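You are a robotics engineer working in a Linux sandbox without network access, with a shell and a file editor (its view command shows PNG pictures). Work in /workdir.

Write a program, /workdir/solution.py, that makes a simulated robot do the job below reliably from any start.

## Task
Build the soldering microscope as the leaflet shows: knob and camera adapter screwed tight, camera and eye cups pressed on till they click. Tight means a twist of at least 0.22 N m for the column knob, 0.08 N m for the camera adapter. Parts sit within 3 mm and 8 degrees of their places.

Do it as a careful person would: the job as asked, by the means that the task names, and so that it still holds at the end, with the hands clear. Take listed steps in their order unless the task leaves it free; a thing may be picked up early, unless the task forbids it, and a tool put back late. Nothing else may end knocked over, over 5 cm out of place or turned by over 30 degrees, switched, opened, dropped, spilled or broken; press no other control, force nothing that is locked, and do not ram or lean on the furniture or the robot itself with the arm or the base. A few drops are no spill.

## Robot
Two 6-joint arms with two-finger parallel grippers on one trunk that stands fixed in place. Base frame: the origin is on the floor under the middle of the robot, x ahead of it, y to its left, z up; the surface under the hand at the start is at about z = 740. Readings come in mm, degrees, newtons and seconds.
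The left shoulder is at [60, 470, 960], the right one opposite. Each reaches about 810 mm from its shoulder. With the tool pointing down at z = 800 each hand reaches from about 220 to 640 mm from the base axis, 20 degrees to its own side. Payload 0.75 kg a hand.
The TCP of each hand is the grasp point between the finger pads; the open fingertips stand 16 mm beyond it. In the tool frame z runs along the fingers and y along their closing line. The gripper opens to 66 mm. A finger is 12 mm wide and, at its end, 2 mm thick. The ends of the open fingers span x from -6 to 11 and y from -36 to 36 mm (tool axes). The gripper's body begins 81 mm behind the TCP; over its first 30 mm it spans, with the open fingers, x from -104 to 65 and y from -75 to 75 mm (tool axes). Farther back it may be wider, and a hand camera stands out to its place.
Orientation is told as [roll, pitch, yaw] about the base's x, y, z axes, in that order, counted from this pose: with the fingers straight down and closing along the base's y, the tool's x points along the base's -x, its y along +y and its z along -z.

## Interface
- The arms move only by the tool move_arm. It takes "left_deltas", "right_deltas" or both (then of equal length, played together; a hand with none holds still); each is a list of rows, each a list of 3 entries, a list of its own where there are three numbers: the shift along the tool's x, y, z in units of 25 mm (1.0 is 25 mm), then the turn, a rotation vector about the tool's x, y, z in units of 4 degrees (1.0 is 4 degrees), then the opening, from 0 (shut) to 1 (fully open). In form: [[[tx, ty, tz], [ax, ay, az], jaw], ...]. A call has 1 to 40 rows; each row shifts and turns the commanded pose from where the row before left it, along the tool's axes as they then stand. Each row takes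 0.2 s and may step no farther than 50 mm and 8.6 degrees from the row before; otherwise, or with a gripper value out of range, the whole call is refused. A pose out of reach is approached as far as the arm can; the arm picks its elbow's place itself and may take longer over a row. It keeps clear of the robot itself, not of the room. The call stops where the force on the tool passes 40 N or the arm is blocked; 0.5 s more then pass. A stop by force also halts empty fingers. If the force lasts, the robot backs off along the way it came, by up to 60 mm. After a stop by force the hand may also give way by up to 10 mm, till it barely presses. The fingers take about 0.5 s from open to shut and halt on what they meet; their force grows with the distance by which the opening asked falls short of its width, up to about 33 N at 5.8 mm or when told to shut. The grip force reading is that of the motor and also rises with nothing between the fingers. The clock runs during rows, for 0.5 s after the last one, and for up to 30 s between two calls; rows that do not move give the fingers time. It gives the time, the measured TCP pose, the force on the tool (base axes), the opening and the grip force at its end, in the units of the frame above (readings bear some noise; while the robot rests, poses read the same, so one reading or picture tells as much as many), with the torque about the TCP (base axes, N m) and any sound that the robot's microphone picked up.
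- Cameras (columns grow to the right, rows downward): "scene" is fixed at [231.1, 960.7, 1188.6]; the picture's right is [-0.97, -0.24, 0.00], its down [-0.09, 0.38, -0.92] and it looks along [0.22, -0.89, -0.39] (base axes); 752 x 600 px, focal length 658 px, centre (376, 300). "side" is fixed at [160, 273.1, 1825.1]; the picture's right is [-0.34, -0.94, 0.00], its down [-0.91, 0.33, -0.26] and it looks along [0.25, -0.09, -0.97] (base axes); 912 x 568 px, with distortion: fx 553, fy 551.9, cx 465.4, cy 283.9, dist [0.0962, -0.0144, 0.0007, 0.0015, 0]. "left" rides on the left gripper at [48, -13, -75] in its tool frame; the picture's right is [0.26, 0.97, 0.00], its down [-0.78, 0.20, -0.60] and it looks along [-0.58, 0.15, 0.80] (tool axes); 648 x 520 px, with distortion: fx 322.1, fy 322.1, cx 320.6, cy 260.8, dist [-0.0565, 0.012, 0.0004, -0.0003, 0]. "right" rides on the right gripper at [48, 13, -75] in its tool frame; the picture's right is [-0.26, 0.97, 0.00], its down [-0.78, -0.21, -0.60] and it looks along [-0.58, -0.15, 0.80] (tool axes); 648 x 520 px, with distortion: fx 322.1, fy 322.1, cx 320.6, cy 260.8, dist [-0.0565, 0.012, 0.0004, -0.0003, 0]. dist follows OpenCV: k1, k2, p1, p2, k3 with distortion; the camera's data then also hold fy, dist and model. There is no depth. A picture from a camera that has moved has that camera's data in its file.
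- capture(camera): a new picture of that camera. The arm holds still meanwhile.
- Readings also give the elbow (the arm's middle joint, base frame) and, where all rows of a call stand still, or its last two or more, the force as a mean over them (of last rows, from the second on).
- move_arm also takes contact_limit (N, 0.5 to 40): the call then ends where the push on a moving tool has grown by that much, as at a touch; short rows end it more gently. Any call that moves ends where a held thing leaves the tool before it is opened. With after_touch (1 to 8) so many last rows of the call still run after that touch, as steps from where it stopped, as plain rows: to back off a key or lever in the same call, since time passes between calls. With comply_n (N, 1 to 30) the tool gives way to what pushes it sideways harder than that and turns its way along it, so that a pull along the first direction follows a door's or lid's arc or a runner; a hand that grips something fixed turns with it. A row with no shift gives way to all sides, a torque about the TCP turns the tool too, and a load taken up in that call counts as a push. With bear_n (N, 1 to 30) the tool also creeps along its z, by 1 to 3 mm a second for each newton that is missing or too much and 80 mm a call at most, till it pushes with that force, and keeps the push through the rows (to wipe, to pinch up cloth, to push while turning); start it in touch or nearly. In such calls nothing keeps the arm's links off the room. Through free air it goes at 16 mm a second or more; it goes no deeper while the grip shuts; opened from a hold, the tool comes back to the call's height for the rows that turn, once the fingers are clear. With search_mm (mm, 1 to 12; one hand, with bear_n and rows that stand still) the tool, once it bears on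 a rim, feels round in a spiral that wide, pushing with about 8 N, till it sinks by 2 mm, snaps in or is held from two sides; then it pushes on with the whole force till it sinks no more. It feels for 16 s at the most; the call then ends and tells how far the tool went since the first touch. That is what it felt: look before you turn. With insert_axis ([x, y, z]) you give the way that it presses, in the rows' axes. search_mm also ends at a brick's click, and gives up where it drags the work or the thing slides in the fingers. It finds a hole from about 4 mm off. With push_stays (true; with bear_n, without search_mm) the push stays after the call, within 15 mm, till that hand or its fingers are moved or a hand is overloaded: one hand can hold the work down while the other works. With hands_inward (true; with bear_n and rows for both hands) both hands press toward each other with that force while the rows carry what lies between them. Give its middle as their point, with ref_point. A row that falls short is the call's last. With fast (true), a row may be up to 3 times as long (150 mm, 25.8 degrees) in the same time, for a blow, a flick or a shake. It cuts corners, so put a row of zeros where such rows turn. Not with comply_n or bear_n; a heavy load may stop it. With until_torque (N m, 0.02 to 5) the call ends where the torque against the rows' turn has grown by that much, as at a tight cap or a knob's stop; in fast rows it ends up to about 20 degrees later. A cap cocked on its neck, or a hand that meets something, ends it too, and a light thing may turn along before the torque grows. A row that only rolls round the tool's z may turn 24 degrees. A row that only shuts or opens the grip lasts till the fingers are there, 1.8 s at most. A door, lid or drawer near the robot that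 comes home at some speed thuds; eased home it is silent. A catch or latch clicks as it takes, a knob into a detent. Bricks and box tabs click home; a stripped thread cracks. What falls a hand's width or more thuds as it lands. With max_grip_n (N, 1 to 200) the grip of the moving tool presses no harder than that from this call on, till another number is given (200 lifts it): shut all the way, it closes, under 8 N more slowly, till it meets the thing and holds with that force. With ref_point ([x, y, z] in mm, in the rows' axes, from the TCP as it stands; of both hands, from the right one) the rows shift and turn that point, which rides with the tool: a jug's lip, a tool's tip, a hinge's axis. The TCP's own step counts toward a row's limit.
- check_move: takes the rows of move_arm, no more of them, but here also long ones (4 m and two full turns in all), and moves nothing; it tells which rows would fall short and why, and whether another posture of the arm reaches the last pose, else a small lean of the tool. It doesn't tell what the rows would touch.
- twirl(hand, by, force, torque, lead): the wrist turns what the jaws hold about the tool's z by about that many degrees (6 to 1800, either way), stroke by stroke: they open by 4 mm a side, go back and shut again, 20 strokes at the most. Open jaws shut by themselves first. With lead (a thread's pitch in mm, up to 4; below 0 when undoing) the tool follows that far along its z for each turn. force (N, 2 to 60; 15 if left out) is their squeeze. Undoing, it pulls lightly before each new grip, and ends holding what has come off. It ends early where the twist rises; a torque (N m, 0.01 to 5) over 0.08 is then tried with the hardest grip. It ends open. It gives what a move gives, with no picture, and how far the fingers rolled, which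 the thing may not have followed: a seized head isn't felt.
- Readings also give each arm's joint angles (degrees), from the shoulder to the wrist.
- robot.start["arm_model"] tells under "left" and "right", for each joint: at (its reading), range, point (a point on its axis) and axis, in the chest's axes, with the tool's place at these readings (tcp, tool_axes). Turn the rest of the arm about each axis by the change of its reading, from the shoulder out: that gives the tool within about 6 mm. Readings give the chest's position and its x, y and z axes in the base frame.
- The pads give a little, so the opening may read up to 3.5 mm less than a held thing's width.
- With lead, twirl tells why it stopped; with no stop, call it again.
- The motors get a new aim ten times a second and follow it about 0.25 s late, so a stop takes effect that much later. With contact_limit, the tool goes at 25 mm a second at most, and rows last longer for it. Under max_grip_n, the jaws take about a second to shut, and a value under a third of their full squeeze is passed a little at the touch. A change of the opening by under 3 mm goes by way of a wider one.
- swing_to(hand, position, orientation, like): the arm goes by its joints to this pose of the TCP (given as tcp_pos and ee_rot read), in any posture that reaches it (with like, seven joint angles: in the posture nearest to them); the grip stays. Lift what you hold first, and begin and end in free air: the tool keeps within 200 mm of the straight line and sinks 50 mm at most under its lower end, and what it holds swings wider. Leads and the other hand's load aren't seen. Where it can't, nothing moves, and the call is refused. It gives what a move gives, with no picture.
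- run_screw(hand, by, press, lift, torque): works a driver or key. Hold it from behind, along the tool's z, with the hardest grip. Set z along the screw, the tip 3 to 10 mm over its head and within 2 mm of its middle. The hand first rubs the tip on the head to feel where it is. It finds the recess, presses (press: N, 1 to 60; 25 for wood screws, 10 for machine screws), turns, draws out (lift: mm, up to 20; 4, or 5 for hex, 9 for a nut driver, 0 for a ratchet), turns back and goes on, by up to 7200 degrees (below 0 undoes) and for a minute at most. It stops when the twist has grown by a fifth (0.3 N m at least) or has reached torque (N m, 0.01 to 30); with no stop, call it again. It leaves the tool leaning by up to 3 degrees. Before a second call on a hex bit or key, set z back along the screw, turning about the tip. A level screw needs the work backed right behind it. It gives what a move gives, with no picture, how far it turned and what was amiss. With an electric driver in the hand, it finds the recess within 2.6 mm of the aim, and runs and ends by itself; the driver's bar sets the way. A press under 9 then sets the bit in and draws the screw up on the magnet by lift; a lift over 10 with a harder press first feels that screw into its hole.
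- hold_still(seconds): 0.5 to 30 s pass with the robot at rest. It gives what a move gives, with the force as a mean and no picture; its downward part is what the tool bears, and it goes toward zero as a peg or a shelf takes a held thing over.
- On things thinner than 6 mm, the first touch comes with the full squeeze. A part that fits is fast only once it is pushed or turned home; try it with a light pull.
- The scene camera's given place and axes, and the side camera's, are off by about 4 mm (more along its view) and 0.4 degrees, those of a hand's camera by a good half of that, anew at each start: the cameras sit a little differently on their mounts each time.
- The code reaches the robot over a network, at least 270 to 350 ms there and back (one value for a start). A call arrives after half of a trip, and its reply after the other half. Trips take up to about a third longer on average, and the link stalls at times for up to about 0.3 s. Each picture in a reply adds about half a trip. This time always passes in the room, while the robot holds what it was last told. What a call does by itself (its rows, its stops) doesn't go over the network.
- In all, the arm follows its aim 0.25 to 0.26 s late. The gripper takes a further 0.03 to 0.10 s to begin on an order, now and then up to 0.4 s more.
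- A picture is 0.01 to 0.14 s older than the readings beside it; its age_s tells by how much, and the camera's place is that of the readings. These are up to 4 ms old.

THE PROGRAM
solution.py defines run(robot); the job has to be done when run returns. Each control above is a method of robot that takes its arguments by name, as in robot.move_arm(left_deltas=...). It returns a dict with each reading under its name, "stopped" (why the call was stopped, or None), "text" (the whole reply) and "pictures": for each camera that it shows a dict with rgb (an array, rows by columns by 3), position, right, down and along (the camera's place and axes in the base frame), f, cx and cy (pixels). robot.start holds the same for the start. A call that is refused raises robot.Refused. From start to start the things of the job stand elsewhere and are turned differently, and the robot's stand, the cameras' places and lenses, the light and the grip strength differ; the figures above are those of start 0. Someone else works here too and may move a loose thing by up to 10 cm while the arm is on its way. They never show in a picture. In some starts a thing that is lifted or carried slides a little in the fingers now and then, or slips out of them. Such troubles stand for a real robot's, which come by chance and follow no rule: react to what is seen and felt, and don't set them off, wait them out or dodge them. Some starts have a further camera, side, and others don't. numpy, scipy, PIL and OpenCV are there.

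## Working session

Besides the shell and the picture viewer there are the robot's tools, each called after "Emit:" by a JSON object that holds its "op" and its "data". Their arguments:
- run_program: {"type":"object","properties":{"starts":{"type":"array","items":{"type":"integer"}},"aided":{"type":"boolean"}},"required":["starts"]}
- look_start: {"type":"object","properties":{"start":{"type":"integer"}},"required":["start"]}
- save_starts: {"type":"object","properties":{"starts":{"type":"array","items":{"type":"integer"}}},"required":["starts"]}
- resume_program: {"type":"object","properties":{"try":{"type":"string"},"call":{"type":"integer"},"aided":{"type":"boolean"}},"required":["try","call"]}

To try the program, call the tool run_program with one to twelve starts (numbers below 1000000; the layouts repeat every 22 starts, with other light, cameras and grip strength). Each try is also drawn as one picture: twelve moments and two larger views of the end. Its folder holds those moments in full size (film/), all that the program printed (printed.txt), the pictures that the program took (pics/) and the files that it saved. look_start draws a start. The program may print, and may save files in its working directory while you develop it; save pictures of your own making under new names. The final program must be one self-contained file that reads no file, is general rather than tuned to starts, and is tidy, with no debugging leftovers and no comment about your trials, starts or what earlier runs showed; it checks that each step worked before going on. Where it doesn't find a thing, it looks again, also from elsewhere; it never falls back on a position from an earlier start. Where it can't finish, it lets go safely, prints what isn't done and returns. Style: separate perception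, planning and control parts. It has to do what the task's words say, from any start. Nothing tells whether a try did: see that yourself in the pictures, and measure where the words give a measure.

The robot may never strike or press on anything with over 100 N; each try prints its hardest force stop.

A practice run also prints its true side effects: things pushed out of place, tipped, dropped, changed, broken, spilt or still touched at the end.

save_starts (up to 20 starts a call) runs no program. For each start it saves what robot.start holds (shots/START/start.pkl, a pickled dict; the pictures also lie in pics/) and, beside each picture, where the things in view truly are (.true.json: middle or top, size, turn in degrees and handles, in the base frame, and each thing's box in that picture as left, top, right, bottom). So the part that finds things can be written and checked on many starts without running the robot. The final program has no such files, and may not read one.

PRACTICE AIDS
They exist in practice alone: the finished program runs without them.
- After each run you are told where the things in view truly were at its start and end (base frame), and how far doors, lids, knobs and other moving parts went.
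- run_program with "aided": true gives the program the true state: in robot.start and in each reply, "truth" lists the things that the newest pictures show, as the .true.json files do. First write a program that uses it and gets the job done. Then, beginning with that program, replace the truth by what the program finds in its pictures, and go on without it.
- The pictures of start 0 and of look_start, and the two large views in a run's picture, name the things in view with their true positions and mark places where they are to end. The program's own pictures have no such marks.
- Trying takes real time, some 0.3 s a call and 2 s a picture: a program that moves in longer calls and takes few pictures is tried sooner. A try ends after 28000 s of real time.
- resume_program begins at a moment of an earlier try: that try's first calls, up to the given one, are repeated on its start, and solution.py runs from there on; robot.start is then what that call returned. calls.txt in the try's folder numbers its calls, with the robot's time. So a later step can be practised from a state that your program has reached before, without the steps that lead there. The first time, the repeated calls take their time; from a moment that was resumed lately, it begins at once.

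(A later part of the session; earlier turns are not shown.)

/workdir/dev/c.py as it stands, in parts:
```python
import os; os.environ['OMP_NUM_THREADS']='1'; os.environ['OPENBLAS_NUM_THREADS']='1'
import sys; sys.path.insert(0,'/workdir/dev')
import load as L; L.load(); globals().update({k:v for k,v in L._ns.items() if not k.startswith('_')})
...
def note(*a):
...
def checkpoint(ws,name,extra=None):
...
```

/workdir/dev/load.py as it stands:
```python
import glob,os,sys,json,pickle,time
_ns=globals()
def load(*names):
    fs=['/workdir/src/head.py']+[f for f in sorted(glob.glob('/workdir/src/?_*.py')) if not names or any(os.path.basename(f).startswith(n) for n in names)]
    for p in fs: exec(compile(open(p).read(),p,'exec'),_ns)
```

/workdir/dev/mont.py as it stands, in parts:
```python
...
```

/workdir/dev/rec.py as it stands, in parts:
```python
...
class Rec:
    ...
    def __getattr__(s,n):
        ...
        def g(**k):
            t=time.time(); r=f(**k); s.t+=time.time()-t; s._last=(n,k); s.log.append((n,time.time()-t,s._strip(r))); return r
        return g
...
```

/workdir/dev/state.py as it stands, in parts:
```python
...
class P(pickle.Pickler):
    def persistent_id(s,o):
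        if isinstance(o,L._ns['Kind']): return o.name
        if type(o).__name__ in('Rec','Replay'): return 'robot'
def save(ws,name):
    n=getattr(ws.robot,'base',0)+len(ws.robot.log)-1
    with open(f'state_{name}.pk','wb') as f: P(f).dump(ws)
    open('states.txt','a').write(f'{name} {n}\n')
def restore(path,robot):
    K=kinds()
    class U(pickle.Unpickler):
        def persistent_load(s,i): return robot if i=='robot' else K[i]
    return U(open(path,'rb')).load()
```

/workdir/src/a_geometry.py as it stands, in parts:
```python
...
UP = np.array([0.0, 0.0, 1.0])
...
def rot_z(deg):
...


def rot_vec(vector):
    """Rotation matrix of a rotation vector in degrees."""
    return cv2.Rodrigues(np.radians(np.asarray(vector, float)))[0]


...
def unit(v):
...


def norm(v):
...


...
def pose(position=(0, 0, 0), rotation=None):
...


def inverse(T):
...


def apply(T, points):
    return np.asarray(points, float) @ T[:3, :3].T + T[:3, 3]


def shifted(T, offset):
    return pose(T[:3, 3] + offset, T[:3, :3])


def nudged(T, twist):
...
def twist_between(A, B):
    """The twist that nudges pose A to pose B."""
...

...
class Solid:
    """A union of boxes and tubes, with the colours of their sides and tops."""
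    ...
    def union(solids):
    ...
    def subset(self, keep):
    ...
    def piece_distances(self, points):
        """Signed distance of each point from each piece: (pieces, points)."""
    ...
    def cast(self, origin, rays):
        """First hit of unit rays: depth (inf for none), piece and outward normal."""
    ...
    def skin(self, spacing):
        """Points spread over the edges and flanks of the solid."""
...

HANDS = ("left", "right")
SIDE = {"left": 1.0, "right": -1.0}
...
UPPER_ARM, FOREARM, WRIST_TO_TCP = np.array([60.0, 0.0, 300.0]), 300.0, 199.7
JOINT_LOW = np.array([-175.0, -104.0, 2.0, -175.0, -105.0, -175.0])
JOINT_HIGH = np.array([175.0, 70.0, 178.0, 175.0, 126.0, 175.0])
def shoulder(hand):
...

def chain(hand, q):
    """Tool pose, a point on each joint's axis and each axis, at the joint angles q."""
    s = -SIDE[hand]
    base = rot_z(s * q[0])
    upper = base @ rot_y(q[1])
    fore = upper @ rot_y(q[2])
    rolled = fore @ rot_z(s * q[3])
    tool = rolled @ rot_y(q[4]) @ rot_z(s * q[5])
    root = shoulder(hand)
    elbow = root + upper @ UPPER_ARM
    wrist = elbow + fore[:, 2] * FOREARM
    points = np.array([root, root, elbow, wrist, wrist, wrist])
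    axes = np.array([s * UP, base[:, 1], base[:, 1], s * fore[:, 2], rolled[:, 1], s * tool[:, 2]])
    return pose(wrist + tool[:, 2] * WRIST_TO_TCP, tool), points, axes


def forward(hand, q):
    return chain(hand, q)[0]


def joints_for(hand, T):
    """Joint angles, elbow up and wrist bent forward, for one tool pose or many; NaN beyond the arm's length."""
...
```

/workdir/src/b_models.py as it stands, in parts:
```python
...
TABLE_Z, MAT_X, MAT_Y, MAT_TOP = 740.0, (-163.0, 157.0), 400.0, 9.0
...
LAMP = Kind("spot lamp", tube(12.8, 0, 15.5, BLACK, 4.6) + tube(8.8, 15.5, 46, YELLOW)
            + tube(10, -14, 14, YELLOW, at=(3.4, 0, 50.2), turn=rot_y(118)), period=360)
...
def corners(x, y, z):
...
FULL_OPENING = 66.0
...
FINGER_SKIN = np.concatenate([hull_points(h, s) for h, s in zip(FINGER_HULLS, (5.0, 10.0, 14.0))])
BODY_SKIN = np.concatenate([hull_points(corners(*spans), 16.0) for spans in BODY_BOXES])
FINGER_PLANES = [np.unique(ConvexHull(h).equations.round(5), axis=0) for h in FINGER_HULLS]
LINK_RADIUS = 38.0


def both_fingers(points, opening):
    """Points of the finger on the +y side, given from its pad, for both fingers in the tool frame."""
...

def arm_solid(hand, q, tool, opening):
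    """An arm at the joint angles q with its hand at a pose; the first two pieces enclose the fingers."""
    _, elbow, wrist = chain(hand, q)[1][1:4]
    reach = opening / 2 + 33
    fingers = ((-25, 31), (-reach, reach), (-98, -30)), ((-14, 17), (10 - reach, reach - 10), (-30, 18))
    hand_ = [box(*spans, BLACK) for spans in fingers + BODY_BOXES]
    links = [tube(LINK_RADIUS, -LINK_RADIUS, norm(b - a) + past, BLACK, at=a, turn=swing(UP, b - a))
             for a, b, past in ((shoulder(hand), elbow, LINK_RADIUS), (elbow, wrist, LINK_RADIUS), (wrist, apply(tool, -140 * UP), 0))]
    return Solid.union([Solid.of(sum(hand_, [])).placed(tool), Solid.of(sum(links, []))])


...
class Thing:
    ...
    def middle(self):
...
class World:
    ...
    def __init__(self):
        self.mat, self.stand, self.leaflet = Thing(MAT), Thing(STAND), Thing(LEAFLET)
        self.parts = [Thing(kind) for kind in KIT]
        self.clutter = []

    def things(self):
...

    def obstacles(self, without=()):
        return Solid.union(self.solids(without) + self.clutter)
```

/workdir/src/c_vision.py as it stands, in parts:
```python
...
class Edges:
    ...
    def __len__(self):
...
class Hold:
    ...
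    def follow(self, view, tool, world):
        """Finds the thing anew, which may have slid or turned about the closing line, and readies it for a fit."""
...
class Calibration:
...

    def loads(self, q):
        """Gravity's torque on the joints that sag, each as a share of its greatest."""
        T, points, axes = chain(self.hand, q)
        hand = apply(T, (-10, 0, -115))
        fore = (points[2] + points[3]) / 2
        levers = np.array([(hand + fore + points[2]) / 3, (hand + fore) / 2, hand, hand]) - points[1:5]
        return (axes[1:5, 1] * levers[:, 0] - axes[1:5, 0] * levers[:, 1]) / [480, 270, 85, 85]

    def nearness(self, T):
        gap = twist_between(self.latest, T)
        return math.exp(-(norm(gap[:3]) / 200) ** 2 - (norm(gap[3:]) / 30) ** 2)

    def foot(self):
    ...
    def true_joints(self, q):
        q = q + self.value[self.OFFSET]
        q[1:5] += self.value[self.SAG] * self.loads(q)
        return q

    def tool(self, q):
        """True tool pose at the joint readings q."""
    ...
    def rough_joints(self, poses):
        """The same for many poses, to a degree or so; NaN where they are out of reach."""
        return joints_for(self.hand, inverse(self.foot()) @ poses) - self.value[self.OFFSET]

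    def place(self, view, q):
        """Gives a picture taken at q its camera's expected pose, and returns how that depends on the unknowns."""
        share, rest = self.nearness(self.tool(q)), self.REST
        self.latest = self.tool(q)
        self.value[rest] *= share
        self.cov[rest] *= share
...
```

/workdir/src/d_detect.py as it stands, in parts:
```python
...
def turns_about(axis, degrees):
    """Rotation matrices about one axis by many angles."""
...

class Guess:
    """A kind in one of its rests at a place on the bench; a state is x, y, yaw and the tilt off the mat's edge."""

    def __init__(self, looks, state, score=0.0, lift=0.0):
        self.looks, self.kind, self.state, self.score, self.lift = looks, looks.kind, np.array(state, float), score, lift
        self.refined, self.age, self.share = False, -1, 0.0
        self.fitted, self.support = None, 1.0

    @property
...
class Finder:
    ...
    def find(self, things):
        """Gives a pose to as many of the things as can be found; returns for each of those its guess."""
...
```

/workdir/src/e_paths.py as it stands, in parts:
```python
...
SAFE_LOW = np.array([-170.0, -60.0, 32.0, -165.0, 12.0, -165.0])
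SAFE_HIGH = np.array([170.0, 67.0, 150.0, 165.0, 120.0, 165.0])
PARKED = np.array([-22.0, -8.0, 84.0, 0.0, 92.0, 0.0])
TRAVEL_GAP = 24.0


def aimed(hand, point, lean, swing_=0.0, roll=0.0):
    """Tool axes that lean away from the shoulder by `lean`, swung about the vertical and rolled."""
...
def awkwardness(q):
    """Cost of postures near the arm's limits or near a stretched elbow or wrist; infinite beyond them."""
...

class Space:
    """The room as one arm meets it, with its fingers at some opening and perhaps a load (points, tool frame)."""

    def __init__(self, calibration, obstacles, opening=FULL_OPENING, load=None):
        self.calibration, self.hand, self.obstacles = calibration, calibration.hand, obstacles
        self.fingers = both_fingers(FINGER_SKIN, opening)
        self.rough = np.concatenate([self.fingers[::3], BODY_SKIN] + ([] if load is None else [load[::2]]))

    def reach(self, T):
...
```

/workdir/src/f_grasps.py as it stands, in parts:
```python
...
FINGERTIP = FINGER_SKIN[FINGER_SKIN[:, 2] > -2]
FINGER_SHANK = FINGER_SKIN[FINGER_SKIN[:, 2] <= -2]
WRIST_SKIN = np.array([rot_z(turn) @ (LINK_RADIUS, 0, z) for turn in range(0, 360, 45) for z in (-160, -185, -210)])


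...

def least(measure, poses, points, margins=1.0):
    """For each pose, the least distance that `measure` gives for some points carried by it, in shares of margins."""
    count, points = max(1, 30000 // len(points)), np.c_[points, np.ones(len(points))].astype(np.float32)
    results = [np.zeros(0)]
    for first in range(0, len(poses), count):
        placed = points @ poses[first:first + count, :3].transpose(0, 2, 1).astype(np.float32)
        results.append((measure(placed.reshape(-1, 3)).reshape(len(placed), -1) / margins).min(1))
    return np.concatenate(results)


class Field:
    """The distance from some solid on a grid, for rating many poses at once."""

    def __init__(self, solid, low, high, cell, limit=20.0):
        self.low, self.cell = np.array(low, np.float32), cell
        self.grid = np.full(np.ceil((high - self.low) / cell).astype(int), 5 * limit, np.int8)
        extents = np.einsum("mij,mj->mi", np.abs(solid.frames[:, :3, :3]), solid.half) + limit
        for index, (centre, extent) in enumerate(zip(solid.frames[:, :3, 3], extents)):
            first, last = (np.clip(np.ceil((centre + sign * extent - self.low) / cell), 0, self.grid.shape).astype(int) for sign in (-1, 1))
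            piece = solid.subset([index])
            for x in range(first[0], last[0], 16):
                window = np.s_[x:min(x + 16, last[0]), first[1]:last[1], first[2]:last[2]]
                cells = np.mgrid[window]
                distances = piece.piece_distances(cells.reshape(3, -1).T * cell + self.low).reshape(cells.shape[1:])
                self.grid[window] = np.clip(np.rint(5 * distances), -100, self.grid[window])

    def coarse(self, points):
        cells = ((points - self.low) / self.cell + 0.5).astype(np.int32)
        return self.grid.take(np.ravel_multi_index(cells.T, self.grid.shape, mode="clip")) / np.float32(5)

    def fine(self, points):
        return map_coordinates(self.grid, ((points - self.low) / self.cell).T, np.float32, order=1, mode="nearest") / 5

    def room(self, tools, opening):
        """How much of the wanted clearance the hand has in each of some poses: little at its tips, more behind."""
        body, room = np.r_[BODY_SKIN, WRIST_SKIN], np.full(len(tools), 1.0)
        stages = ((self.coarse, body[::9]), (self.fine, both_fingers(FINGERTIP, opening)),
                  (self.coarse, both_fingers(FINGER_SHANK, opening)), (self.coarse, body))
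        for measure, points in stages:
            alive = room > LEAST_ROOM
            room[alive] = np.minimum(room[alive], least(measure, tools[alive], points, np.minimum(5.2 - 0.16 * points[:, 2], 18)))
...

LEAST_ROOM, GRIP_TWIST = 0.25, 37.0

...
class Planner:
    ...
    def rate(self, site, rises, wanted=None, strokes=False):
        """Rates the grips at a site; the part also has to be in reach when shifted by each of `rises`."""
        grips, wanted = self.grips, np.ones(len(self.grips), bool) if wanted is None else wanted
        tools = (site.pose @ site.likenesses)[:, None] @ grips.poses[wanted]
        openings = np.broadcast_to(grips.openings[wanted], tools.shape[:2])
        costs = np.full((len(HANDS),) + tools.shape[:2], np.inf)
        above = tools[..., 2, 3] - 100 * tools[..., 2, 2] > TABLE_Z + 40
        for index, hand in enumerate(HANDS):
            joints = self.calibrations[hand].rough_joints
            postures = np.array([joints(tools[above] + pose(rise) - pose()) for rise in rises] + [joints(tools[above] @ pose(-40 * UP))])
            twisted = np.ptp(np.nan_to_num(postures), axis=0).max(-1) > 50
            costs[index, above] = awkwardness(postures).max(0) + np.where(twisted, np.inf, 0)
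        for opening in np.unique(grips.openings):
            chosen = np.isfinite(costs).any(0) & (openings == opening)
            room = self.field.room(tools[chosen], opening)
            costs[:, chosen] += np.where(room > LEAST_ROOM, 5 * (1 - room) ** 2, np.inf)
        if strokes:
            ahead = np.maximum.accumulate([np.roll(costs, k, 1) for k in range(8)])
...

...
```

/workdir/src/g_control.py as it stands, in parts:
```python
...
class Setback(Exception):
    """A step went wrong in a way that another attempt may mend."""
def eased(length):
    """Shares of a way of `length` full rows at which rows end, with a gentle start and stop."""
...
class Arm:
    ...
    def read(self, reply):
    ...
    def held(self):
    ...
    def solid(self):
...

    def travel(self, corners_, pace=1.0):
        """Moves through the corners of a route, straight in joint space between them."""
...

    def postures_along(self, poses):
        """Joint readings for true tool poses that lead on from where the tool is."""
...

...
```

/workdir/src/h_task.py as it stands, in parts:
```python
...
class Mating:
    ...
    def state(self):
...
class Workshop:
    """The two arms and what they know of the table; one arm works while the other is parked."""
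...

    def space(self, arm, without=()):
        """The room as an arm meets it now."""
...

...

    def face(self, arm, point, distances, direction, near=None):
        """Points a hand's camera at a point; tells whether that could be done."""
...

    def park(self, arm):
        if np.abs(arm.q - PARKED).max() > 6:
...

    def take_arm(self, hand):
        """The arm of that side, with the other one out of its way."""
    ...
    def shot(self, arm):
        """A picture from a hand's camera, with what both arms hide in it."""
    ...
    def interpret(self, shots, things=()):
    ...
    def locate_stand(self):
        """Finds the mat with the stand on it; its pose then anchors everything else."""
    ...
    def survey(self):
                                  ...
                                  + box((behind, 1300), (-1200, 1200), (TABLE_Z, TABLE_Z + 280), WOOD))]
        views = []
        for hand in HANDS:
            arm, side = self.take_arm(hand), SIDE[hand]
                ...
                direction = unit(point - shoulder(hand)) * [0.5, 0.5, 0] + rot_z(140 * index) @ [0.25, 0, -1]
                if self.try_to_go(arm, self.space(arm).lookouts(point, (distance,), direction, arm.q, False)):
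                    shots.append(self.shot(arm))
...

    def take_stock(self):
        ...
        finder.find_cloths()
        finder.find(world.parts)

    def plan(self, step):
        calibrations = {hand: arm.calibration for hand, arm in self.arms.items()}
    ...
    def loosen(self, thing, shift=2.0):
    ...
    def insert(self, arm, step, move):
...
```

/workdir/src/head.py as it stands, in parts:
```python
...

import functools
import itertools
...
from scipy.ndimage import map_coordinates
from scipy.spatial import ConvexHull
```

```bash
cd /workdir; sed -n '176,183p' src/d_detect.py; grep -n "turns_about\|link_points\|Field\|\.obstacles(" src/*.py | grep -v "^src/e_"; sed -n '242,420p' src/d_detect.py
```

```text
def turns_about(axis, degrees):
    """Rotation matrices about one axis by many angles."""
    cross, angles = np.cross(np.eye(3), axis), np.radians(degrees)[:, None, None]
    return np.eye(3) + np.sin(angles) * cross + (1 - np.cos(angles)) * (cross @ cross)


src/b_models.py:156:def link_points(hand, q):
src/d_detect.py:178:def turns_about(axis, degrees):
src/d_detect.py:201:        upright = turns_about(UP, states[:, 2])
src/d_detect.py:204:        axes = turns_about(edge, np.clip(states[:, 3], 0, 32) * astride * (max(beyond) > -0.4 * self.kind.radius)) @ upright
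src/f_grasps.py:112:class Field:
src/f_grasps.py:154:        field = Field(kind.solid, kind.skin.min(0) - 24, kind.skin.max(0) + 24, 2.0)
src/f_grasps.py:204:        self.field = Field(world.obstacles([thing]), (130, -780, TABLE_Z - 8), (900, 780, TABLE_Z + 400), 4.0)
src/h_task.py:58:        obstacles = Solid.union([self.world.obstacles([arm.held, *without]), self.arms[OTHER[arm.hand]].solid])
def is_level(thing, mat):
    """Whether a thing stands upright or upside down, all of it on one level."""
    x, y, _ = apply(inverse(mat) @ thing.pose, thing.kind.skin).T
    return abs(thing.pose[2, 2]) > 0.999 and np.ptp(ground_height(x, y)) == 0


class Finder:
    """Finds things on the bench in a set of views: the guess that explains most is taken first."""

    CELL, LEVELS, LEAST_SHARE, LEAST_SUPPORT = 5.0, 17, 0.15, 0.5

    def __init__(self, views, world, without=()):
        self.world, self.mat = world, world.mat.pose
        self.evidence = [Evidence(view, world, without) for view in views]
        self.xs, self.ys = np.arange(BENCH_X[0] - 70, 420, self.CELL), np.arange(-BENCH_Y - 70, BENCH_Y + 70, self.CELL)

    def near(self, place, radius):
        """The views that show something round a place of the bench from close enough."""
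        ring = apply(self.mat, np.array([(*place, ground_height(*place) + 15)]) + radius * corners((-1, 0, 1), (-1, 0, 1), (0,)))
        shown = [(sight.weight(ring[4]), sight) for sight in self.evidence if (sight.cells_at(ring) >= 0).any()]
        shown.sort(key=lambda entry: -entry[0])
        return [sight for weight, sight in shown[:12] if weight > 0.15 * shown[0][0]]

    def best_views(self, thing, count):
        points = apply(thing.pose, thing.kind.skin[::7])
        sights = sorted(self.evidence, key=lambda sight: -(sight.cells_at(points) >= 0).mean() ** 2 * sight.weight(thing.middle))
        return [sight.view for sight in sights[:count]]

    def volume(self, levels, columns=None):
        """Summed votes, in tenths, for each paint in the cells over the bench: (x, y, level, paint)."""
        x, y = np.meshgrid(self.xs, self.ys, indexing="ij")
        columns = np.ones(x.shape, bool) if columns is None else columns
        floor = np.stack([x, y, ground_height(x, y)], -1)[columns]
        points = apply(self.mat, floor[:, None] + np.outer(np.arange(levels) + 0.5, UP * self.CELL)).astype(np.float32)
        summed = np.zeros(points.shape[:2] + (len(PAINTS),), np.float32)
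        for sight in self.evidence:
            weight = sight.weight(points[:, 0]).astype(np.float32) / 100
            shown = np.nonzero((sight.cells_at(points[:, [0, -1]]) >= 0).any(1) & (weight > 0.002))[0]
            votes = sight.votes.reshape(len(PAINTS), -1).T.copy()
            summed[shown] += votes.take(sight.cells_at(points[shown]), 0) * weight[shown, None, None]
        votes = np.full(x.shape + summed.shape[1:], -15, np.int8)
        votes[columns] = np.clip(summed * 10, -15, 127)
        return votes

    def accept(self, solid, patterned=False):
        for sight in self.evidence:
            sight.explain(solid, patterned)

    def find_leaflet(self):
        guess, fits = Guess(Looks(LEAFLET, np.eye(3), 300), (380, 0, 0, 0)), []
        for wander in ((130, 420, 45, 0), (40, 40, 30, 0)):
            guess.refine(self.evidence, self.mat, wander, 120, 5)
        if guess.share > self.LEAST_SHARE:
            for change in ((0, 0, 0, 0), (-15, 0, 8, 0), (-15, 0, -8, 0)):
                leaflet = Thing(LEAFLET, Guess(guess.looks, guess.state + change).pose_in(self.mat), spread((12, 12, 0), (0, 0, 4)))
                fit = Fit(self.best_views(leaflet, 8), [leaflet], self.world).run(rough=False)
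                fits.append((fit.support(leaflet), len(fits), leaflet.pose))
            self.world.leaflet.pose = max(fits)[2]
            self.accept(self.world.leaflet.solid, True)

    def find_cloths(self):
        """Wide yellow or purple patches become clutter."""
        votes = self.volume(3)[:, :, 2]
        for paint in (YELLOWISH, PURPLISH):
            patches = cv2.morphologyEx((votes[..., paint] > 0).astype(np.uint8), cv2.MORPH_CLOSE, np.ones((3, 3)))
            count, labels, stats, _ = cv2.connectedComponentsWithStats(cv2.morphologyEx(patches, cv2.MORPH_OPEN, np.ones((3, 3))))
            for label in range(1, count):
                if stats[label, cv2.CC_STAT_AREA] * self.CELL ** 2 > 5000:
                    rows, columns = np.nonzero(labels == label)
                    strips = [(self.xs[rows[rows // 3 == k]], self.ys[columns[rows // 3 == k]]) for k in np.unique(rows // 3)]
                    boxes = [box((x.min() - 3, x.max() + 3), (y.min() - 3, y.max() + 3), (0, 20), YELLOW) for x, y in strips]
                    self.world.clutter.append(Solid.of(sum(boxes, [])).placed(self.mat))
                    self.accept(self.world.clutter[-1])

    def first_guesses(self, kinds):
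        """Places where each kind, in each of its rests, roughly agrees with the votes over the bench."""
        x, y = np.meshgrid(self.xs, self.ys, indexing="ij")
        filled = (self.volume(3)[..., DARK:PURPLISH].max((2, 3)) > 0).astype(np.uint8)
        votes = self.volume(self.LEVELS, cv2.dilate(filled, np.ones((7, 7))) > 0)
        seeds = (cv2.dilate(filled, np.ones((7, 7))) > 0) & (x > BENCH_X[0]) & (x < 350) & (np.abs(y) < BENCH_Y)
        strides = np.array(votes.strides) // votes.itemsize
        origins, guesses = np.argwhere(seeds) @ strides[:2], []
        for looks in itertools.chain(*map(looks_of, kinds)):
            facing = looks.facing(np.array([(0, 0, 1), (0.6, 0, 0.8), (-0.3, 0.52, 0.8), (-0.3, -0.52, 0.8)]))
            points, paints = np.hstack(looks.points[facing, :, ::6]).T, looks.paints[facing, ::6].ravel()
            for lift in (0.0, WASHER_PROPS)[:1 + (looks.kind is WASHER)]:
                scores, yaws, by_yaw = np.full(x.shape, -1e9, np.float32), np.zeros(x.shape), []
                for yaw in range(0, 360 if looks.turns_matter else 1, 15):
                    cells = np.rint((points @ rot_z(yaw).T + (lift - looks.feet[0, 2]) * UP) / self.CELL - UP / 2).astype(int)
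                    cells[:, 2] = np.clip(cells[:, 2], 0, self.LEVELS - 1)
                    found = votes.take((cells @ strides[:3] + paints)[:, None] + origins, mode="clip")
                    by_yaw.append(found.sum(0, dtype=np.int16) / (10 * len(found)))
                scores[seeds], yaws[seeds] = np.max(by_yaw, 0), 15 * np.argmax(by_yaw, 0)
                peaks = (scores > 0.0) & (scores >= cv2.dilate(scores, np.ones((7, 7))))
                guesses += [Guess(looks, (x[i, j], y[i, j], yaws[i, j], 0), (1.5 * scores[i, j] + 0.5) * looks.areas[facing].mean(), lift)
                            for i, j in np.argwhere(peaks)]
        return guesses

    def rate(self, guess, age):
        sights, guess.age = self.near(guess.state[:2], 0.6 * guess.kind.radius), age
        if guess.refined:
            guess.refine(sights, self.mat, (0, 0, 0, 0), 0, 1)
        else:
            guess.refine(sights, self.mat, (7, 7, 15, 25), 70)

    def fit(self, guess):
        """Fits a guess to the edges in the views that show it best."""
        thing = Thing(guess.kind, guess.pose_in(self.mat), spread((2, 2, 0.7), (3, 3, 5)))
        if is_level(thing, self.mat):
            thing.cov = spread((2, 2, 0.4), (0.5, 0.5, 5))
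        guess.support = Fit(self.best_views(thing, 4), [thing], self.world).run(rough=False).support(thing)
        guess.fitted = thing.pose

    def find(self, things):
        """Gives a pose to as many of the things as can be found; returns for each of those its guess."""
        missing, found = list(things), {}
        guesses = self.first_guesses(dict.fromkeys(thing.kind for thing in things))
        while guesses and missing:
            best = max(guesses, key=lambda guess: guess.worth)
            if best.age < len(found):
                self.rate(best, len(found))
            elif best.fitted is None:
                self.fit(best)
            else:
                thing = next(thing for thing in missing if thing.kind is best.kind)
                thing.pose, found[thing] = best.fitted, best
                missing.remove(thing)
                self.accept(thing.solid)
                kinds, covered = {thing.kind for thing in missing}, apply(inverse(self.mat) @ thing.pose, thing.kind.skin)
                guesses = [g for g in guesses if g.kind in kinds and norm(g.state[:2] - best.state[:2]) > 12
                           and np.abs(covered[:, :2] - g.state[:2]).sum(1).min() > 7]
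            if best in guesses and (best.share < self.LEAST_SHARE or best.support < self.LEAST_SUPPORT):
                guesses.remove(best)
        return found
```

```bash
cd /workdir; cp -r src /tmp/src_ctx5; python3 - <<'E'
import re
def sub(f,a,b,n=1):
    s=open(f).read(); assert a in s,(f,a); open(f,'w').write(s.replace(a,b,n))
def cut(f,a,b):
    s=open(f).read(); i=s.index(a); j=s.index(b,i+1); open(f,'w').write(s[:i]+s[j:]); return s[i:j]
cut('src/d_detect.py','def turns_about','class Guess')
sub('src/a_geometry.py','def rot_vec(','''def turns_about(axis, degrees):
    """Rotation matrices about one axis by many angles."""
    x, y, z = axis
    cross, angles = np.array([[0, -z, y], [z, 0, -x], [-y, x, 0]]), np.radians(degrees)[..., None, None]
    return np.eye(3) + np.sin(angles) * cross + (1 - np.cos(angles)) * (cross @ cross)


def rot_vec(''')
sub('src/a_geometry.py','''def apply(T, points):
    return np.asarray(points, float) @ T[:3, :3].T + T[:3, 3]
''','''def apply(T, points):
    return np.asarray(points, float) @ T[:3, :3].T + T[:3, 3]


def carried(poses, points):
    """Some points as each of many poses places them: (poses, points, 3)."""
    return np.c_[points, np.ones(len(points))].astype(np.float32) @ poses[:, :3].transpose(0, 2, 1).astype(np.float32)
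''')
cut('src/a_geometry.py','def chain(','def forward')
sub('src/a_geometry.py','def forward','''def chain(hand, q):
    """Tool pose, a point on each joint's axis and each axis, for one set of joint angles or many."""
    about_z, about_y = turns_about(-SIDE[hand] * UP, q[..., [0, 3, 5]]), turns_about((0, 1, 0), q[..., [1, 2, 4]])
    base = about_z[..., 0, :, :]
    upper = base @ about_y[..., 0, :, :]
    fore = upper @ about_y[..., 1, :, :]
    rolled = fore @ about_z[..., 1, :, :]
    T = np.tile(np.eye(4), q.shape[:-1] + (1, 1))
    T[..., :3, :3] = rolled @ about_y[..., 2, :, :] @ about_z[..., 2, :, :]
    elbow = shoulder(hand) + upper @ UPPER_ARM
    root, wrist = shoulder(hand) + 0 * elbow, elbow + fore[..., 2] * FOREARM
    T[..., :3, 3] = wrist + T[..., :3, 2] * WRIST_TO_TCP
    axes = np.stack([base[..., 2], base[..., 1], base[..., 1], fore[..., 2], rolled[..., 1], T[..., :3, 2]], -2)
    axes[..., [0, 3, 5], :] *= -SIDE[hand]
    return T, np.stack([root, root, elbow, wrist, wrist, wrist], -2), axes


def ''' + 'forward')
sub('src/a_geometry.py','HANDS = (','''class Field:
    """The distance from solids, up to 25 mm, on a grid, for rating many poses at once."""

    def __init__(self, low, high, cell):
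        self.low, self.cell = np.array(low, np.float32), cell
        self.grid = np.full(np.ceil((high - self.low) / cell).astype(int), 125, np.int8)

    def plus(self, solid):
        """This field with a further solid in it."""
        field = copy.deepcopy(self)
        extents = np.einsum("mij,mj->mi", np.abs(solid.frames[:, :3, :3]), solid.half) + 25
        for index, (centre, extent) in enumerate(zip(solid.frames[:, :3, 3], extents)):
            first, last = (np.clip(np.ceil((centre + sign * extent - self.low) / self.cell), 0, self.grid.shape).astype(int)
                           for sign in (-1, 1))
            for x in range(first[0], last[0], 16):
                window = np.s_[x:min(x + 16, last[0]), first[1]:last[1], first[2]:last[2]]
                cells = np.mgrid[window]
                distances = solid.subset([index]).piece_distances(cells.reshape(3, -1).T * self.cell + self.low)
                field.grid[window] = np.clip(np.rint(5 * distances.reshape(cells.shape[1:])), -100, field.grid[window])
        return field

    def coarse(self, points):
        cells = ((points - self.low) / self.cell + 0.5).astype(np.int32)
        return self.grid.take(np.ravel_multi_index(np.moveaxis(cells, -1, 0), self.grid.shape, mode="clip")) / np.float32(5)

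    def fine(self, points):
        cells = np.moveaxis((points - self.low) / self.cell, -1, 0)
        return map_coordinates(self.grid, cells, np.float32, order=1, mode="nearest") / 5


HANDS = (''')
sub('src/head.py','import functools','import copy\nimport functools')
sub('src/head.py','from scipy.spatial','from scipy.sparse.csgraph import dijkstra\nfrom scipy.spatial')
# models
cut('src/b_models.py','def link_points','def arm_solid')
sub('src/b_models.py','def arm_solid','''def link_skin(joints, axes):
    """Points on the outside of the upper arm and the forearm, from the chains of many postures."""
    skins = []
    for first, shares in ((1, np.linspace(0.7, 1, 3)), (2, np.linspace(0.1, 1, 12))):
        a, b, across = joints[:, first, None], joints[:, first + 1, None], axes[:, first, None]
        under = np.cross(unit(b - a), across)
        skins += [a + (b - a) * shares[:, None] + LINK_RADIUS * (c * across + s * under)
                  for c, s in ((1, 0), (-1, 0), (0, 1), (0, -1), (0.7, 0.7), (-0.7, 0.7), (0.7, -0.7), (-0.7, -0.7))]
    return np.concatenate(skins, 1).astype(np.float32)


def arm_solid''')
sub('src/b_models.py','''LINK_RADIUS = 38.0
''','''LINK_RADIUS = 38.0
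WRIST_SKIN = np.array([rot_z(turn) @ (LINK_RADIUS, 0, z) for turn in range(0, 360, 45) for z in (-160, -185, -210)])
''')
sub('src/f_grasps.py','''WRIST_SKIN = np.array([rot_z(turn) @ (LINK_RADIUS, 0, z) for turn in range(0, 360, 45) for z in (-160, -185, -210)])
''','')
sub('src/b_models.py','''        self.clutter = []
''','''        self.clutter, self.fixtures = [], None
''')
sub('src/b_models.py','''    def obstacles(self, without=()):
        return Solid.union(self.solids(without) + self.clutter)
''','''    def obstacles(self, without=()):
        return Solid.union(self.solids(without) + self.clutter)

    def map_fixtures(self):
        self.fixtures = Field((130, -720, TABLE_Z - 8), (820, 720, TABLE_Z + 600), 4.0).plus(self.obstacles(self.parts))

    def field(self, without=(), further=()):
        solids = [t.solid for t in self.parts if t.pose is not None and t not in without] + list(further)
        return self.fixtures.plus(Solid.union(solids)) if solids else self.fixtures
''')
# calibration in batches
cut('src/c_vision.py','    def loads(self, q):','    def nearness')
sub('src/c_vision.py','    def nearness','''    def loads(self, q):
        """Gravity's torque on the joints that sag, each as a share of its greatest."""
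        T, points, axes = chain(self.hand, q)
        hand, elbow = T[..., :3, :] @ (-10, 0, -115, 1), points[..., 2, :]
        fore = (elbow + points[..., 3, :]) / 2
        levers = np.stack([(hand + fore + elbow) / 3, (hand + fore) / 2, hand, hand], -2) - points[..., 1:5, :]
        return (axes[..., 1:5, 1] * levers[..., 0] - axes[..., 1:5, 0] * levers[..., 1]) / [480, 270, 85, 85]

    def nearness''')
sub('src/c_vision.py','        q[1:5] += self.value[self.SAG] * self.loads(q)','        q[..., 1:5] += self.value[self.SAG] * self.loads(q)')
sub('src/c_vision.py','''        """The same for many poses, to a degree or so; NaN where they are out of reach."""
        return joints_for(self.hand, inverse(self.foot()) @ poses) - self.value[self.OFFSET]
''','''        """The same for many poses, to a degree or so; NaN where they are out of reach."""
        return joints_for(self.hand, inverse(self.foot()) @ poses) - self.value[self.OFFSET]

    def bodies(self, postures):
        """True tool poses, to a millimetre or so, and points on the arm's links, for many postures."""
        tools, joints, axes = chain(self.hand, self.true_joints(postures))
        return self.foot() @ tools, link_skin(joints + self.value[self.SHIFT], axes)
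''')
# grasps
cut('src/f_grasps.py','def least(','LEAST_ROOM, GRIP')
sub('src/f_grasps.py','LEAST_ROOM, GRIP','''def room_of(field, tools, opening):
    """How much of the wanted clearance the hand has in each of some poses: little at its tips, more behind."""
    body, room = np.r_[BODY_SKIN, WRIST_SKIN], np.full(len(tools), 1.0)
    stages = ((field.coarse, body[::9]), (field.fine, both_fingers(FINGERTIP, opening)),
              (field.coarse, both_fingers(FINGER_SHANK, opening)), (field.coarse, body))
    for measure, points in stages:
        alive = room > LEAST_ROOM
        room[alive] = np.minimum(room[alive], least(measure, tools[alive], points, np.minimum(5.2 - 0.16 * points[:, 2], 18)))
    return room


LEAST_ROOM, GRIP''')
sub('src/f_grasps.py','Field(kind.solid, kind.skin.min(0) - 24, kind.skin.max(0) + 24, 2.0)','Field(kind.skin.min(0) - 24, kind.skin.max(0) + 24, 2.0).plus(kind.solid)')
sub('src/f_grasps.py','Field(world.obstacles([thing]), (130, -780, TABLE_Z - 8), (900, 780, TABLE_Z + 400), 4.0)','world.field([thing])')
sub('src/f_grasps.py','self.field.room(tools[chosen], opening)','room_of(self.field, tools[chosen], opening)')
s=open('src/e_paths.py').read(); s=s[:s.index('class Space')]
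s=s.replace('TRAVEL_GAP = 24.0','''TRAVEL_GAP = 24.0
JOINT_REACH = np.array([9.0, 9.0, 7.0, 2.5, 3.5, 2.0])''')
s+='''def least(measure, poses, points, margins=1.0):
    """For each pose, the least distance that `measure` gives for some points carried by it, in shares of margins."""
    count = max(1, 30000 // len(points))
    return np.concatenate([np.zeros(0)] + [(measure(carried(poses[first:first + count], points)) / margins).min(1)
                                           for first in range(0, len(poses), count)])


def between(start, end):
    """Postures some millimetres apart on the joints' straight way, both ends included."""
    return np.linspace(start, end, 3 + int(norm((end - start) * JOINT_REACH) / 7))


class Space:
    """The room as one arm meets it, with its fingers at some opening and perhaps a load (points, tool frame)."""

    MARKS = np.array([(0, 0, 16.0), (0, 75, -100), (0, -75, -100), (-100, 0, -110)])

    def __init__(self, calibration, field, opening=FULL_OPENING, load=None):
        self.calibration, self.hand, self.field = calibration, calibration.hand, field
        self.skin = np.concatenate([both_fingers(FINGER_SKIN[::2], opening), BODY_SKIN, WRIST_SKIN] + ([] if load is None else [load]))

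    def reach(self, T):
        """Joint readings for a tool pose, or None where the arm cannot take it with room to spare."""
        q = self.calibration.joints(T)
        return q if q is not None and (q > SAFE_LOW).all() and (q < SAFE_HIGH).all() else None

    def gaps(self, postures):
        """Least distance of the arm, the hand and its load from the obstacles in each posture, and where the hand is."""
        tools, links = self.calibration.bodies(np.asarray(postures))
        gaps = np.minimum(least(self.field.coarse, tools, self.skin), self.field.coarse(links).min(1))
        return gaps, carried(tools, self.MARKS)

    def gap(self, q):
        return self.gaps([q])[0][0]

    def exits(self, q):
        """Postures that withdraw the hand from where it is, without turning it."""
        T = self.calibration.tool(q)
        inward = unit((shoulder(self.hand) - T[:3, 3]) * [1, 1, 0])
        ways = [UP, -T[:3, 2], UP - T[:3, 2]] + [rot_z(turn) @ inward + rise * UP for turn in (0, 80, -80) for rise in (0.15, 1)]
        postures = self.calibration.rough_joints(np.array([T] + [shifted(T, far * unit(way)) for way in ways for far in (35, 80, 150, 250)]))
        return q + (postures[1:] - postures[0])[np.abs(postures[1:] - postures[0]).max(1) < 75]

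    def route(self, start, goal):
        """Close postures from start to goal that keep the best clearance to be had, and their gaps; None if there are none."""
        ends = np.array([start, goal])
        raised = [(a[0], lift, bend, *b[3:]) for a, b, lift, bend in itertools.product(ends, ends, (-15, 8, 28), (65, 95))]
        vias = np.concatenate([self.exits(start), self.exits(goal), raised])
        nodes = np.r_[ends, vias[(vias > JOINT_LOW + 2).all(1) & (vias < JOINT_HIGH - 2).all(1) & (vias[:, 4] > 8) & (vias[:, 2] > 25)]]
        own, marks = self.gaps(ends)

        @functools.cache
        def along(a, b):
            gaps, places = self.gaps(between(nodes[a], nodes[b]))
            return gaps, np.linalg.norm(places[:, None] - marks, axis=-1).mean(-1)

        for wanted, slope in ((TRAVEL_GAP, 0.16), (15.0, 0.06), (9.0, 0.0)):
            def is_free(a, b):
                gaps, away = along(min(a, b), max(a, b))
                return (gaps >= np.minimum((own - 3 + slope * away).min(1), wanted)).all()

            lengths = np.linalg.norm((nodes[:, None] - nodes) * JOINT_REACH, axis=-1) + 60
            lengths[:, [node for node in range(2, len(nodes)) if not is_free(node, node)]] = 0
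            for _ in range(250):
                before, path = dijkstra(lengths, indices=0, return_predecessors=True)[1], [1]
                while path[0] > 0:
                    path.insert(0, before[path[0]])
                if path[0] < 0:
                    break
                legs = list(zip(path, path[1:]))
                blocked = [leg for leg in legs if not is_free(*leg)]
                if not blocked:
                    postures = np.concatenate([between(nodes[a], nodes[b]) for a, b in legs])
                    return postures, self.gaps(postures)[0]
                lengths[tuple(np.transpose(blocked))] = 0
        return None

    def lookouts(self, point, distances, direction, near, obstacles=None):
        """Free postures, not far from `near`, whose camera sees a point clear of the fingers along some direction.

        If obstacles are given, none of them may hide the point but from close to it.
        """
        mount = self.calibration.mount
        sight = mount[:3, :3] @ unit([0, -0.36, 1])
        axes = np.array([aimed(self.hand, point, *angles)
                         for angles in itertools.product(range(-10, 101, 10), (-60, -40, -20, 0, 20, 40, 60), range(-180, 180, 30))])
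        tools = np.tile(np.eye(4), (len(distances), len(axes), 1, 1))
        tools[..., :3, :3], tools[..., :3, 3] = axes, [point - axes @ (sight * distance + mount[:3, 3]) for distance in distances]
        postures = self.calibration.rough_joints(tools)
        askew = np.degrees(np.arccos(np.clip(axes @ sight @ unit(direction), -1, 1)))
        costs = askew / 12 + np.nan_to_num(np.abs(postures - near).sum(-1)) / 130 + awkwardness(postures)
        costs += np.subtract(distances, distances[0])[:, None] / 50
        best = np.argsort(costs, axis=None)[:min(600, np.isfinite(costs).sum())]
        for T in tools.reshape(-1, 4, 4)[best[self.gaps(postures.reshape(-1, 6)[best])[0] > TRAVEL_GAP]] if len(best) else ():
            eye = apply(T, mount[:3, 3])
            sights = unit(point + corners((-8, 8), (-8, 8), (0, 12)) - eye)
            if obstacles is None or (obstacles.cast(eye, sights)[0] > norm(point - eye) - 45).mean() > 0.7:
                yield self.reach(T)
'''
open('src/e_paths.py','w').write(s)
cut('src/g_control.py','    def travel(','    def postures_along')
sub('src/g_control.py','    def postures_along','''    def travel(self, postures, gaps):
        """Moves along a route, the slower the less room there is."""
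        tools = forward(self.hand, postures)
        steps = np.array([twist_between(a, b) for a, b in zip(tools, tools[1:])])
        rows = np.max([np.linalg.norm(steps[:, :3], axis=1) / 36, np.linalg.norm(steps[:, 3:], axis=1) / 7,
                       np.abs(np.diff(postures, axis=0)).max(1) / 8], 0)
        pace = np.clip(gaps[1:] / TRAVEL_GAP, 0.4, 1.0 if self.hold is None else 0.75)
        length = np.r_[0, np.cumsum(rows / pace + 1e-9)]
        places = eased(length[-1]) * length[-1]
        self.follow(np.array([np.interp(places, length, column) for column in postures.T]).T)

    def postures_along''')
cut('src/h_task.py','    def space(','    def go(')
sub('src/h_task.py','    def go(','''    def space(self, arm):
        """The room as an arm meets it now."""
        load = None if arm.held is None else apply(arm.hold.place, arm.held.kind.skin)
        field = self.world.field([arm.held], [arm.partner.solid])
        return Space(arm.calibration, field, max(arm.opening, arm.jaw * FULL_OPENING), load)

    def try_to_go(self, arm, postures, space=None):
        """Takes an arm to the first of some joint postures to which it has a free route; tells whether it had."""
        space = space or self.space(arm)
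        routes = (space.route(arm.q, q) for q in itertools.islice((q for q in postures if q is not None), 4))
        route = next(filter(None, routes), None)
        if route is not None:
            arm.travel(*route)
            if arm.stopped:
                raise Setback(f"the {arm.hand} arm was stopped on its way: {arm.stopped}")
        return route is not None

    def go(''')
cut('src/h_task.py','    def face(','    def park')
sub('src/h_task.py','    def park','''    def face(self, arm, point, distances, direction, near=None, unhidden=True):
        """Points a hand's camera at a point; tells whether that could be done."""
        space = self.space(arm)
        obstacles = Solid.union([self.world.obstacles([arm.held]), arm.partner.solid]) if unhidden else None
        return self.try_to_go(arm, space.lookouts(point, distances, direction, arm.q if near is None else near, obstacles), space)

    def park''')
sub('src/h_task.py','self.try_to_go(arm, self.space(arm).lookouts(point, (distance,), direction, arm.q, False))','self.face(arm, point, (distance,), direction, unhidden=False)')
sub('src/h_task.py','''        views = []
        for hand in HANDS:''','''        world.map_fixtures()
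        views = []
        for hand in HANDS:''')
sub('src/h_task.py','''        finder.find(world.parts)
''','''        finder.find(world.parts)
        world.map_fixtures()
''')
sub('dev/state.py',"        if type(o).__name__ in('Rec','Replay'): return 'robot'","        if type(o).__name__ in('Rec','Replay'): return 'robot'\n        if type(o).__name__=='Field': return 'field'")
sub('dev/state.py',"return robot if i=='robot' else K[i]","return robot if i=='robot' else None if i=='field' else K[i]")
sub('dev/state.py',"    return U(open(path,'rb')).load()","""    w=U(open(path,'rb')).load(); w.world.map_fixtures()
    for s,n in zip(w.steps,L._ns['leaflet_steps']()): s.__dict__.update({k:v for k,v in n.__dict__.items() if k not in('on','thing')})
    return w""")
E
cat > dev/o1.py <<'E'
from c import *
import time
for run,name in (('020_start34','2done'),('020_start35','2done'),('020_start7','3done')):
    t=time.time(); w=state.restore(f'/workdir/runs/{run}/state_{name}.pk',None); print('restore',time.time()-t)
    for h,a in w.arms.items():
        t=time.time(); sp=w.space(a); t1=time.time(); r=sp.route(a.q,PARKED); print(h,'gap here',sp.gap(a.q),r and (len(r[0]),r[1][:30:3]),t1-t,time.time()-t1)
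    step=[s for s in w.steps if s.kind is LAMP and (s.thing is None or not s.thing.seated)][0]
    t=time.time(); m=w.plan(step); print('plan',time.time()-t,m.hand,step.thing.pose[:3,3])
    a=w.arms[m.hand]; a.partner.q=PARKED; a.jaw=m.opening/66; a.opening=m.opening
    sp=w.space(a); q=a.calibration.joints(step.thing.pose@m.grip@pose(-45*UP)); t=time.time(); r=sp.route(a.q,q); print(q,sp.gap(q),r and (len(r[0]),r[1][::-1][:40:3]),time.time()-t)
    t=time.time(); print(next(sp.lookouts(step.thing.middle,(190,250,320),-UP,a.q,w.world.obstacles())),time.time()-t)
E
python3 dev/o1.py
```

```text
restore 0.4016540050506592
left gap here 25.0 (144, array([25., 25., 25., 25., 25., 25., 25., 25., 25., 25.])) 0.30443906784057617 0.22692036628723145
right gap here 25.0 (151, array([25., 25., 25., 25., 25., 25., 25., 25., 25., 25.])) 0.3726949691772461 0.24518656730651855
plan 2.206876277923584 right [ 380.88 -169.09  749.06]
[29.55 56.6  57.43 24.73 98.14 33.48] 14.199999809265137 (148, array([14.2, 14.8, 22.4, 25. , 25. , 25. , 25. , 25. , 25. , 25. , 25. , 25. , 25. , 25. ])) 0.39787817001342773
[ 37.87   8.45 117.19  15.22  36.37 113.46] 0.050009727478027344
restore 0.3334653377532959
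left gap here 19.799999237060547 (114, array([19.8, 25. , 25. , 25. , 25. , 25. , 25. , 25. , 25. , 25. ])) 0.3130531311035156 0.18355369567871094
right gap here 24.399999618530273 (139, array([24.4, 25. , 25. , 25. , 25. , 25. , 25. , 25. , 25. , 25. ])) 0.35556459426879883 0.26619410514831543
plan 0.2787959575653076 right [413.6   30.55 749.35]
[ 66.61  44.5   81.8  -52.32  37.36 -89.3 ] 9.600000381469727 (85, array([ 9.6, 10.4, 15.6, 13.8, 17.4, 19.4, 24.4, 24.8, 24.8, 25. , 25. , 25. , 25. , 25. ])) 0.36179232597351074
[ 51.81  37.99  68.51   9.72  54.61 124.92] 0.047034502029418945
restore 0.30794215202331543
left gap here 2.0 (122, array([ 2. ,  6.8,  7.2, 11.8, 25. , 20.6, 19.4, 25. , 25. , 25. ])) 0.27965259552001953 0.22810125350952148
right gap here 17.799999237060547 (164, array([17.8, 23. , 23.2, 25. , 25. , 25. , 25. , 25. , 25. , 25. ])) 0.4070780277252197 0.5398304462432861
plan 0.13913726806640625 left [521.69 170.92 749.13]
[ 43.19  36.33  97.17 -57.7   37.61 107.83] 15.0 (73, array([15. , 18.2, 23.8, 25. , 25. , 25. , 25. , 25. , 25. , 25. , 25. , 25. , 25. , 25. ])) 0.29563379287719727
[ 39.9   38.17  68.49 -16.05  70.83 -96.43] 0.049127817153930664
```

```bash
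cd /workdir; python3 - <<'E'
def sub(f,a,b,n=1):
    s=open(f).read(); assert a in s,(f,a); open(f,'w').write(s.replace(a,b,n))
sub('src/e_paths.py','''            lengths[:, [node for node in range(2, len(nodes)) if not is_free(node, node)]] = 0
''','')
sub('src/e_paths.py','''                lengths[tuple(np.transpose(blocked))] = 0
''','''                lengths[tuple(np.transpose(blocked))] = 0
                lengths[:, [node for node in path[1:-1] if not is_free(node, node)]] = 0
''')
sub('dev/rec.py',"t=time.time(); r=f(**k); s.t+=time.time()-t;","t=time.time(); r=f(**k); s.t+=time.time()-t; s.truth=r.get('truth') if n=='capture' else s.truth;")
sub('dev/rec.py',"s.t=0\n","s.t=0; s.truth=None; s.t0=time.time()\n")
sub('dev/state.py',"""open('states.txt','a').write(f'{name} {n}\\n')""","""open('states.txt','a').write(f'{name} {n}\\n')
    import time; open('times.txt','a').write(f'{name} {n} wall {time.time()-ws.robot.t0:.0f} calls {ws.robot.t:.0f} cpu {time.process_time():.0f}\\n')""")
E
cat > solution.py <<'E'
import sys; sys.path.insert(0,'/workdir/dev')
from c import *
def run(robot):
    w=Workshop(Rec(robot)); w.locate_stand(); w.take_stock(); checkpoint(w,'stock')
    W=w.world; seen={}; shots=[]
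    for t in sorted([t for t in W.parts if t.pose is not None],key=lambda t:abs(t.middle[1])):
        seen.setdefault(t.kind,t)
    for t in sorted(seen.values(),key=lambda t:t.middle[1]):
        hand='left' if t.middle[1]>0 else 'right'; arm=w.take_arm(hand)
        nat=unit((t.middle-shoulder(hand))*[1,1,0])
        for az,el in ((0,-88),(0,-40),(70,-25),(-70,-25),(20,-10),(180,-60)):
            d=rot_z(az)@nat*math.cos(math.radians(el))+UP*math.sin(math.radians(el))
            try:
                if w.face(arm,t.middle,[x+t.kind.radius/3 for x in (120,140,170,200)],d):
                    s=w.shot(arm); w.loosen(t); fit=w.interpret([s],[t]); note(t.kind.name,az,el,norm(s[1].eye-t.middle),t,fit)
                    shots.append((W.parts.index(t),s[1],w.robot.log.__len__()-1))
            except Setback as e: note('SETBACK',e)
    checkpoint(w,'end',shots)
E
```

```text
(no output)
```

Emit:
{"op": "run_program", "data": {"starts": [13,0]}}

```text
start 13: the program ran to its end; ended at 824 s after 242 calls; force stops 0; side effects: none; picture: runs/021_start13/film.png
truly, at the start (base frame, mm): blue stage plate middle [328.0, 231.0, 753.0], turned -63.0 degrees; stage clip middle [386.0, 118.0, 757.0], turned -75.0 degrees; stage clip middle [274.0, 4.0, 748.0], turned 161.0 degrees; yellow spot lamp middle [411.0, 32.0, 782.0], turned 166.0 degrees; yellow spot lamp middle [320.0, -199.0, 782.0], turned -65.0 degrees; ring light middle [510.0, 105.0, 761.0], turned -90.0 degrees; red guard lens middle [717.0, -356.0, 750.0], turned 169.0 degrees; brass spacer sleeve middle [280.0, -471.0, 757.0], turned 122.0 degrees; focus arm middle [457.0, 278.0, 771.0], turned -162.0 degrees; black column washer middle [322.0, -372.0, 758.0], turned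 -90.0 degrees; zoom body middle [401.0, -296.0, 788.0], turned -134.0 degrees; prism head middle [571.0, -502.0, 781.0], turned -2.0 degrees; eyepiece middle [643.0, -285.0, 764.0], turned 95.0 degrees; eyepiece middle [293.0, -568.0, 764.0], turned 4.0 degrees; column knob middle [576.0, -301.0, 761.0], turned -109.0 degrees; camera adapter middle [493.0, -366.0, 768.0], turned 2.0 degrees
truly, at the end (base frame, mm): blue stage plate middle [328.0, 231.0, 753.0], turned -63.0 degrees; stage clip middle [386.0, 118.0, 757.0], turned -75.0 degrees; stage clip middle [274.0, 4.0, 748.0], turned 161.0 degrees; yellow spot lamp middle [411.0, 32.0, 782.0], turned 166.0 degrees; yellow spot lamp middle [320.0, -199.0, 782.0], turned -65.0 degrees; ring light middle [510.0, 105.0, 761.0], turned -90.0 degrees; red guard lens middle [717.0, -356.0, 750.0], turned 169.0 degrees; brass spacer sleeve middle [280.0, -471.0, 757.0], turned 122.0 degrees; focus arm middle [457.0, 278.0, 771.0], turned -162.0 degrees; black column washer middle [322.0, -372.0, 758.0], turned -90.0 degrees; zoom body middle [401.0, -296.0, 788.0], turned -134.0 degrees; prism head middle [571.0, -502.0, 781.0], turned -2.0 degrees; eyepiece middle [643.0, -285.0, 764.0], turned 95.0 degrees; eyepiece middle [293.0, -568.0, 764.0], turned 4.0 degrees; column knob middle [576.0, -301.0, 761.0], turned -109.0 degrees; camera adapter middle [456.0, -327.0, 768.0], turned -7.0 degrees

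start 0: the program ran to its end; ended at 817 s after 241 calls; force stops 0; side effects: none; picture: runs/021_start0/film.png
truly, at the start (base frame, mm): blue stage plate middle [357.0, 371.0, 753.0], turned 28.0 degrees; stage clip middle [332.0, 176.0, 751.0], turned 105.0 degrees; stage clip middle [326.0, 295.0, 757.0], turned -107.0 degrees; yellow spot lamp middle [375.0, 21.0, 782.0], turned -38.0 degrees; yellow spot lamp middle [478.0, -109.0, 782.0], turned 167.0 degrees; ring light middle [560.0, 255.0, 761.0], turned -90.0 degrees; red guard lens middle [508.0, -192.0, 758.0], turned -90.0 degrees; brass spacer sleeve middle [522.0, -314.0, 760.0], turned 173.0 degrees; focus arm middle [528.0, 455.0, 770.0], turned 8.0 degrees; black column washer middle [372.0, -222.0, 758.0], turned -90.0 degrees; zoom body middle [693.0, -143.0, 779.0], turned -169.0 degrees; prism head middle [642.0, -252.0, 781.0], turned -5.0 degrees; eyepiece middle [360.0, 113.0, 773.0], turned 1.0 degrees; eyepiece middle [317.0, -50.0, 764.0], turned -147.0 degrees; column knob middle [411.0, -140.0, 761.0], turned -156.0 degrees; camera adapter middle [574.0, -96.0, 768.0], turned -129.0 degrees
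truly, at the end (base frame, mm): blue stage plate middle [357.0, 371.0, 753.0], turned 28.0 degrees; stage clip middle [332.0, 176.0, 751.0], turned 105.0 degrees; stage clip middle [326.0, 295.0, 757.0], turned -107.0 degrees; yellow spot lamp middle [375.0, 21.0, 782.0], turned -38.0 degrees; yellow spot lamp middle [478.0, -109.0, 782.0], turned 167.0 degrees; ring light middle [560.0, 255.0, 761.0], turned -90.0 degrees; red guard lens middle [508.0, -192.0, 758.0], turned -90.0 degrees; brass spacer sleeve middle [522.0, -314.0, 760.0], turned 173.0 degrees; focus arm middle [528.0, 455.0, 770.0], turned 8.0 degrees; black column washer middle [372.0, -222.0, 758.0], turned -90.0 degrees; zoom body middle [693.0, -143.0, 779.0], turned -169.0 degrees; prism head middle [642.0, -252.0, 781.0], turned -5.0 degrees; eyepiece middle [360.0, 113.0, 773.0], turned 1.0 degrees; eyepiece middle [317.0, -50.0, 764.0], turned -147.0 degrees; column knob middle [411.0, -140.0, 761.0], turned -156.0 degrees; camera adapter middle [574.0, -96.0, 768.0], turned -129.0 degrees
```

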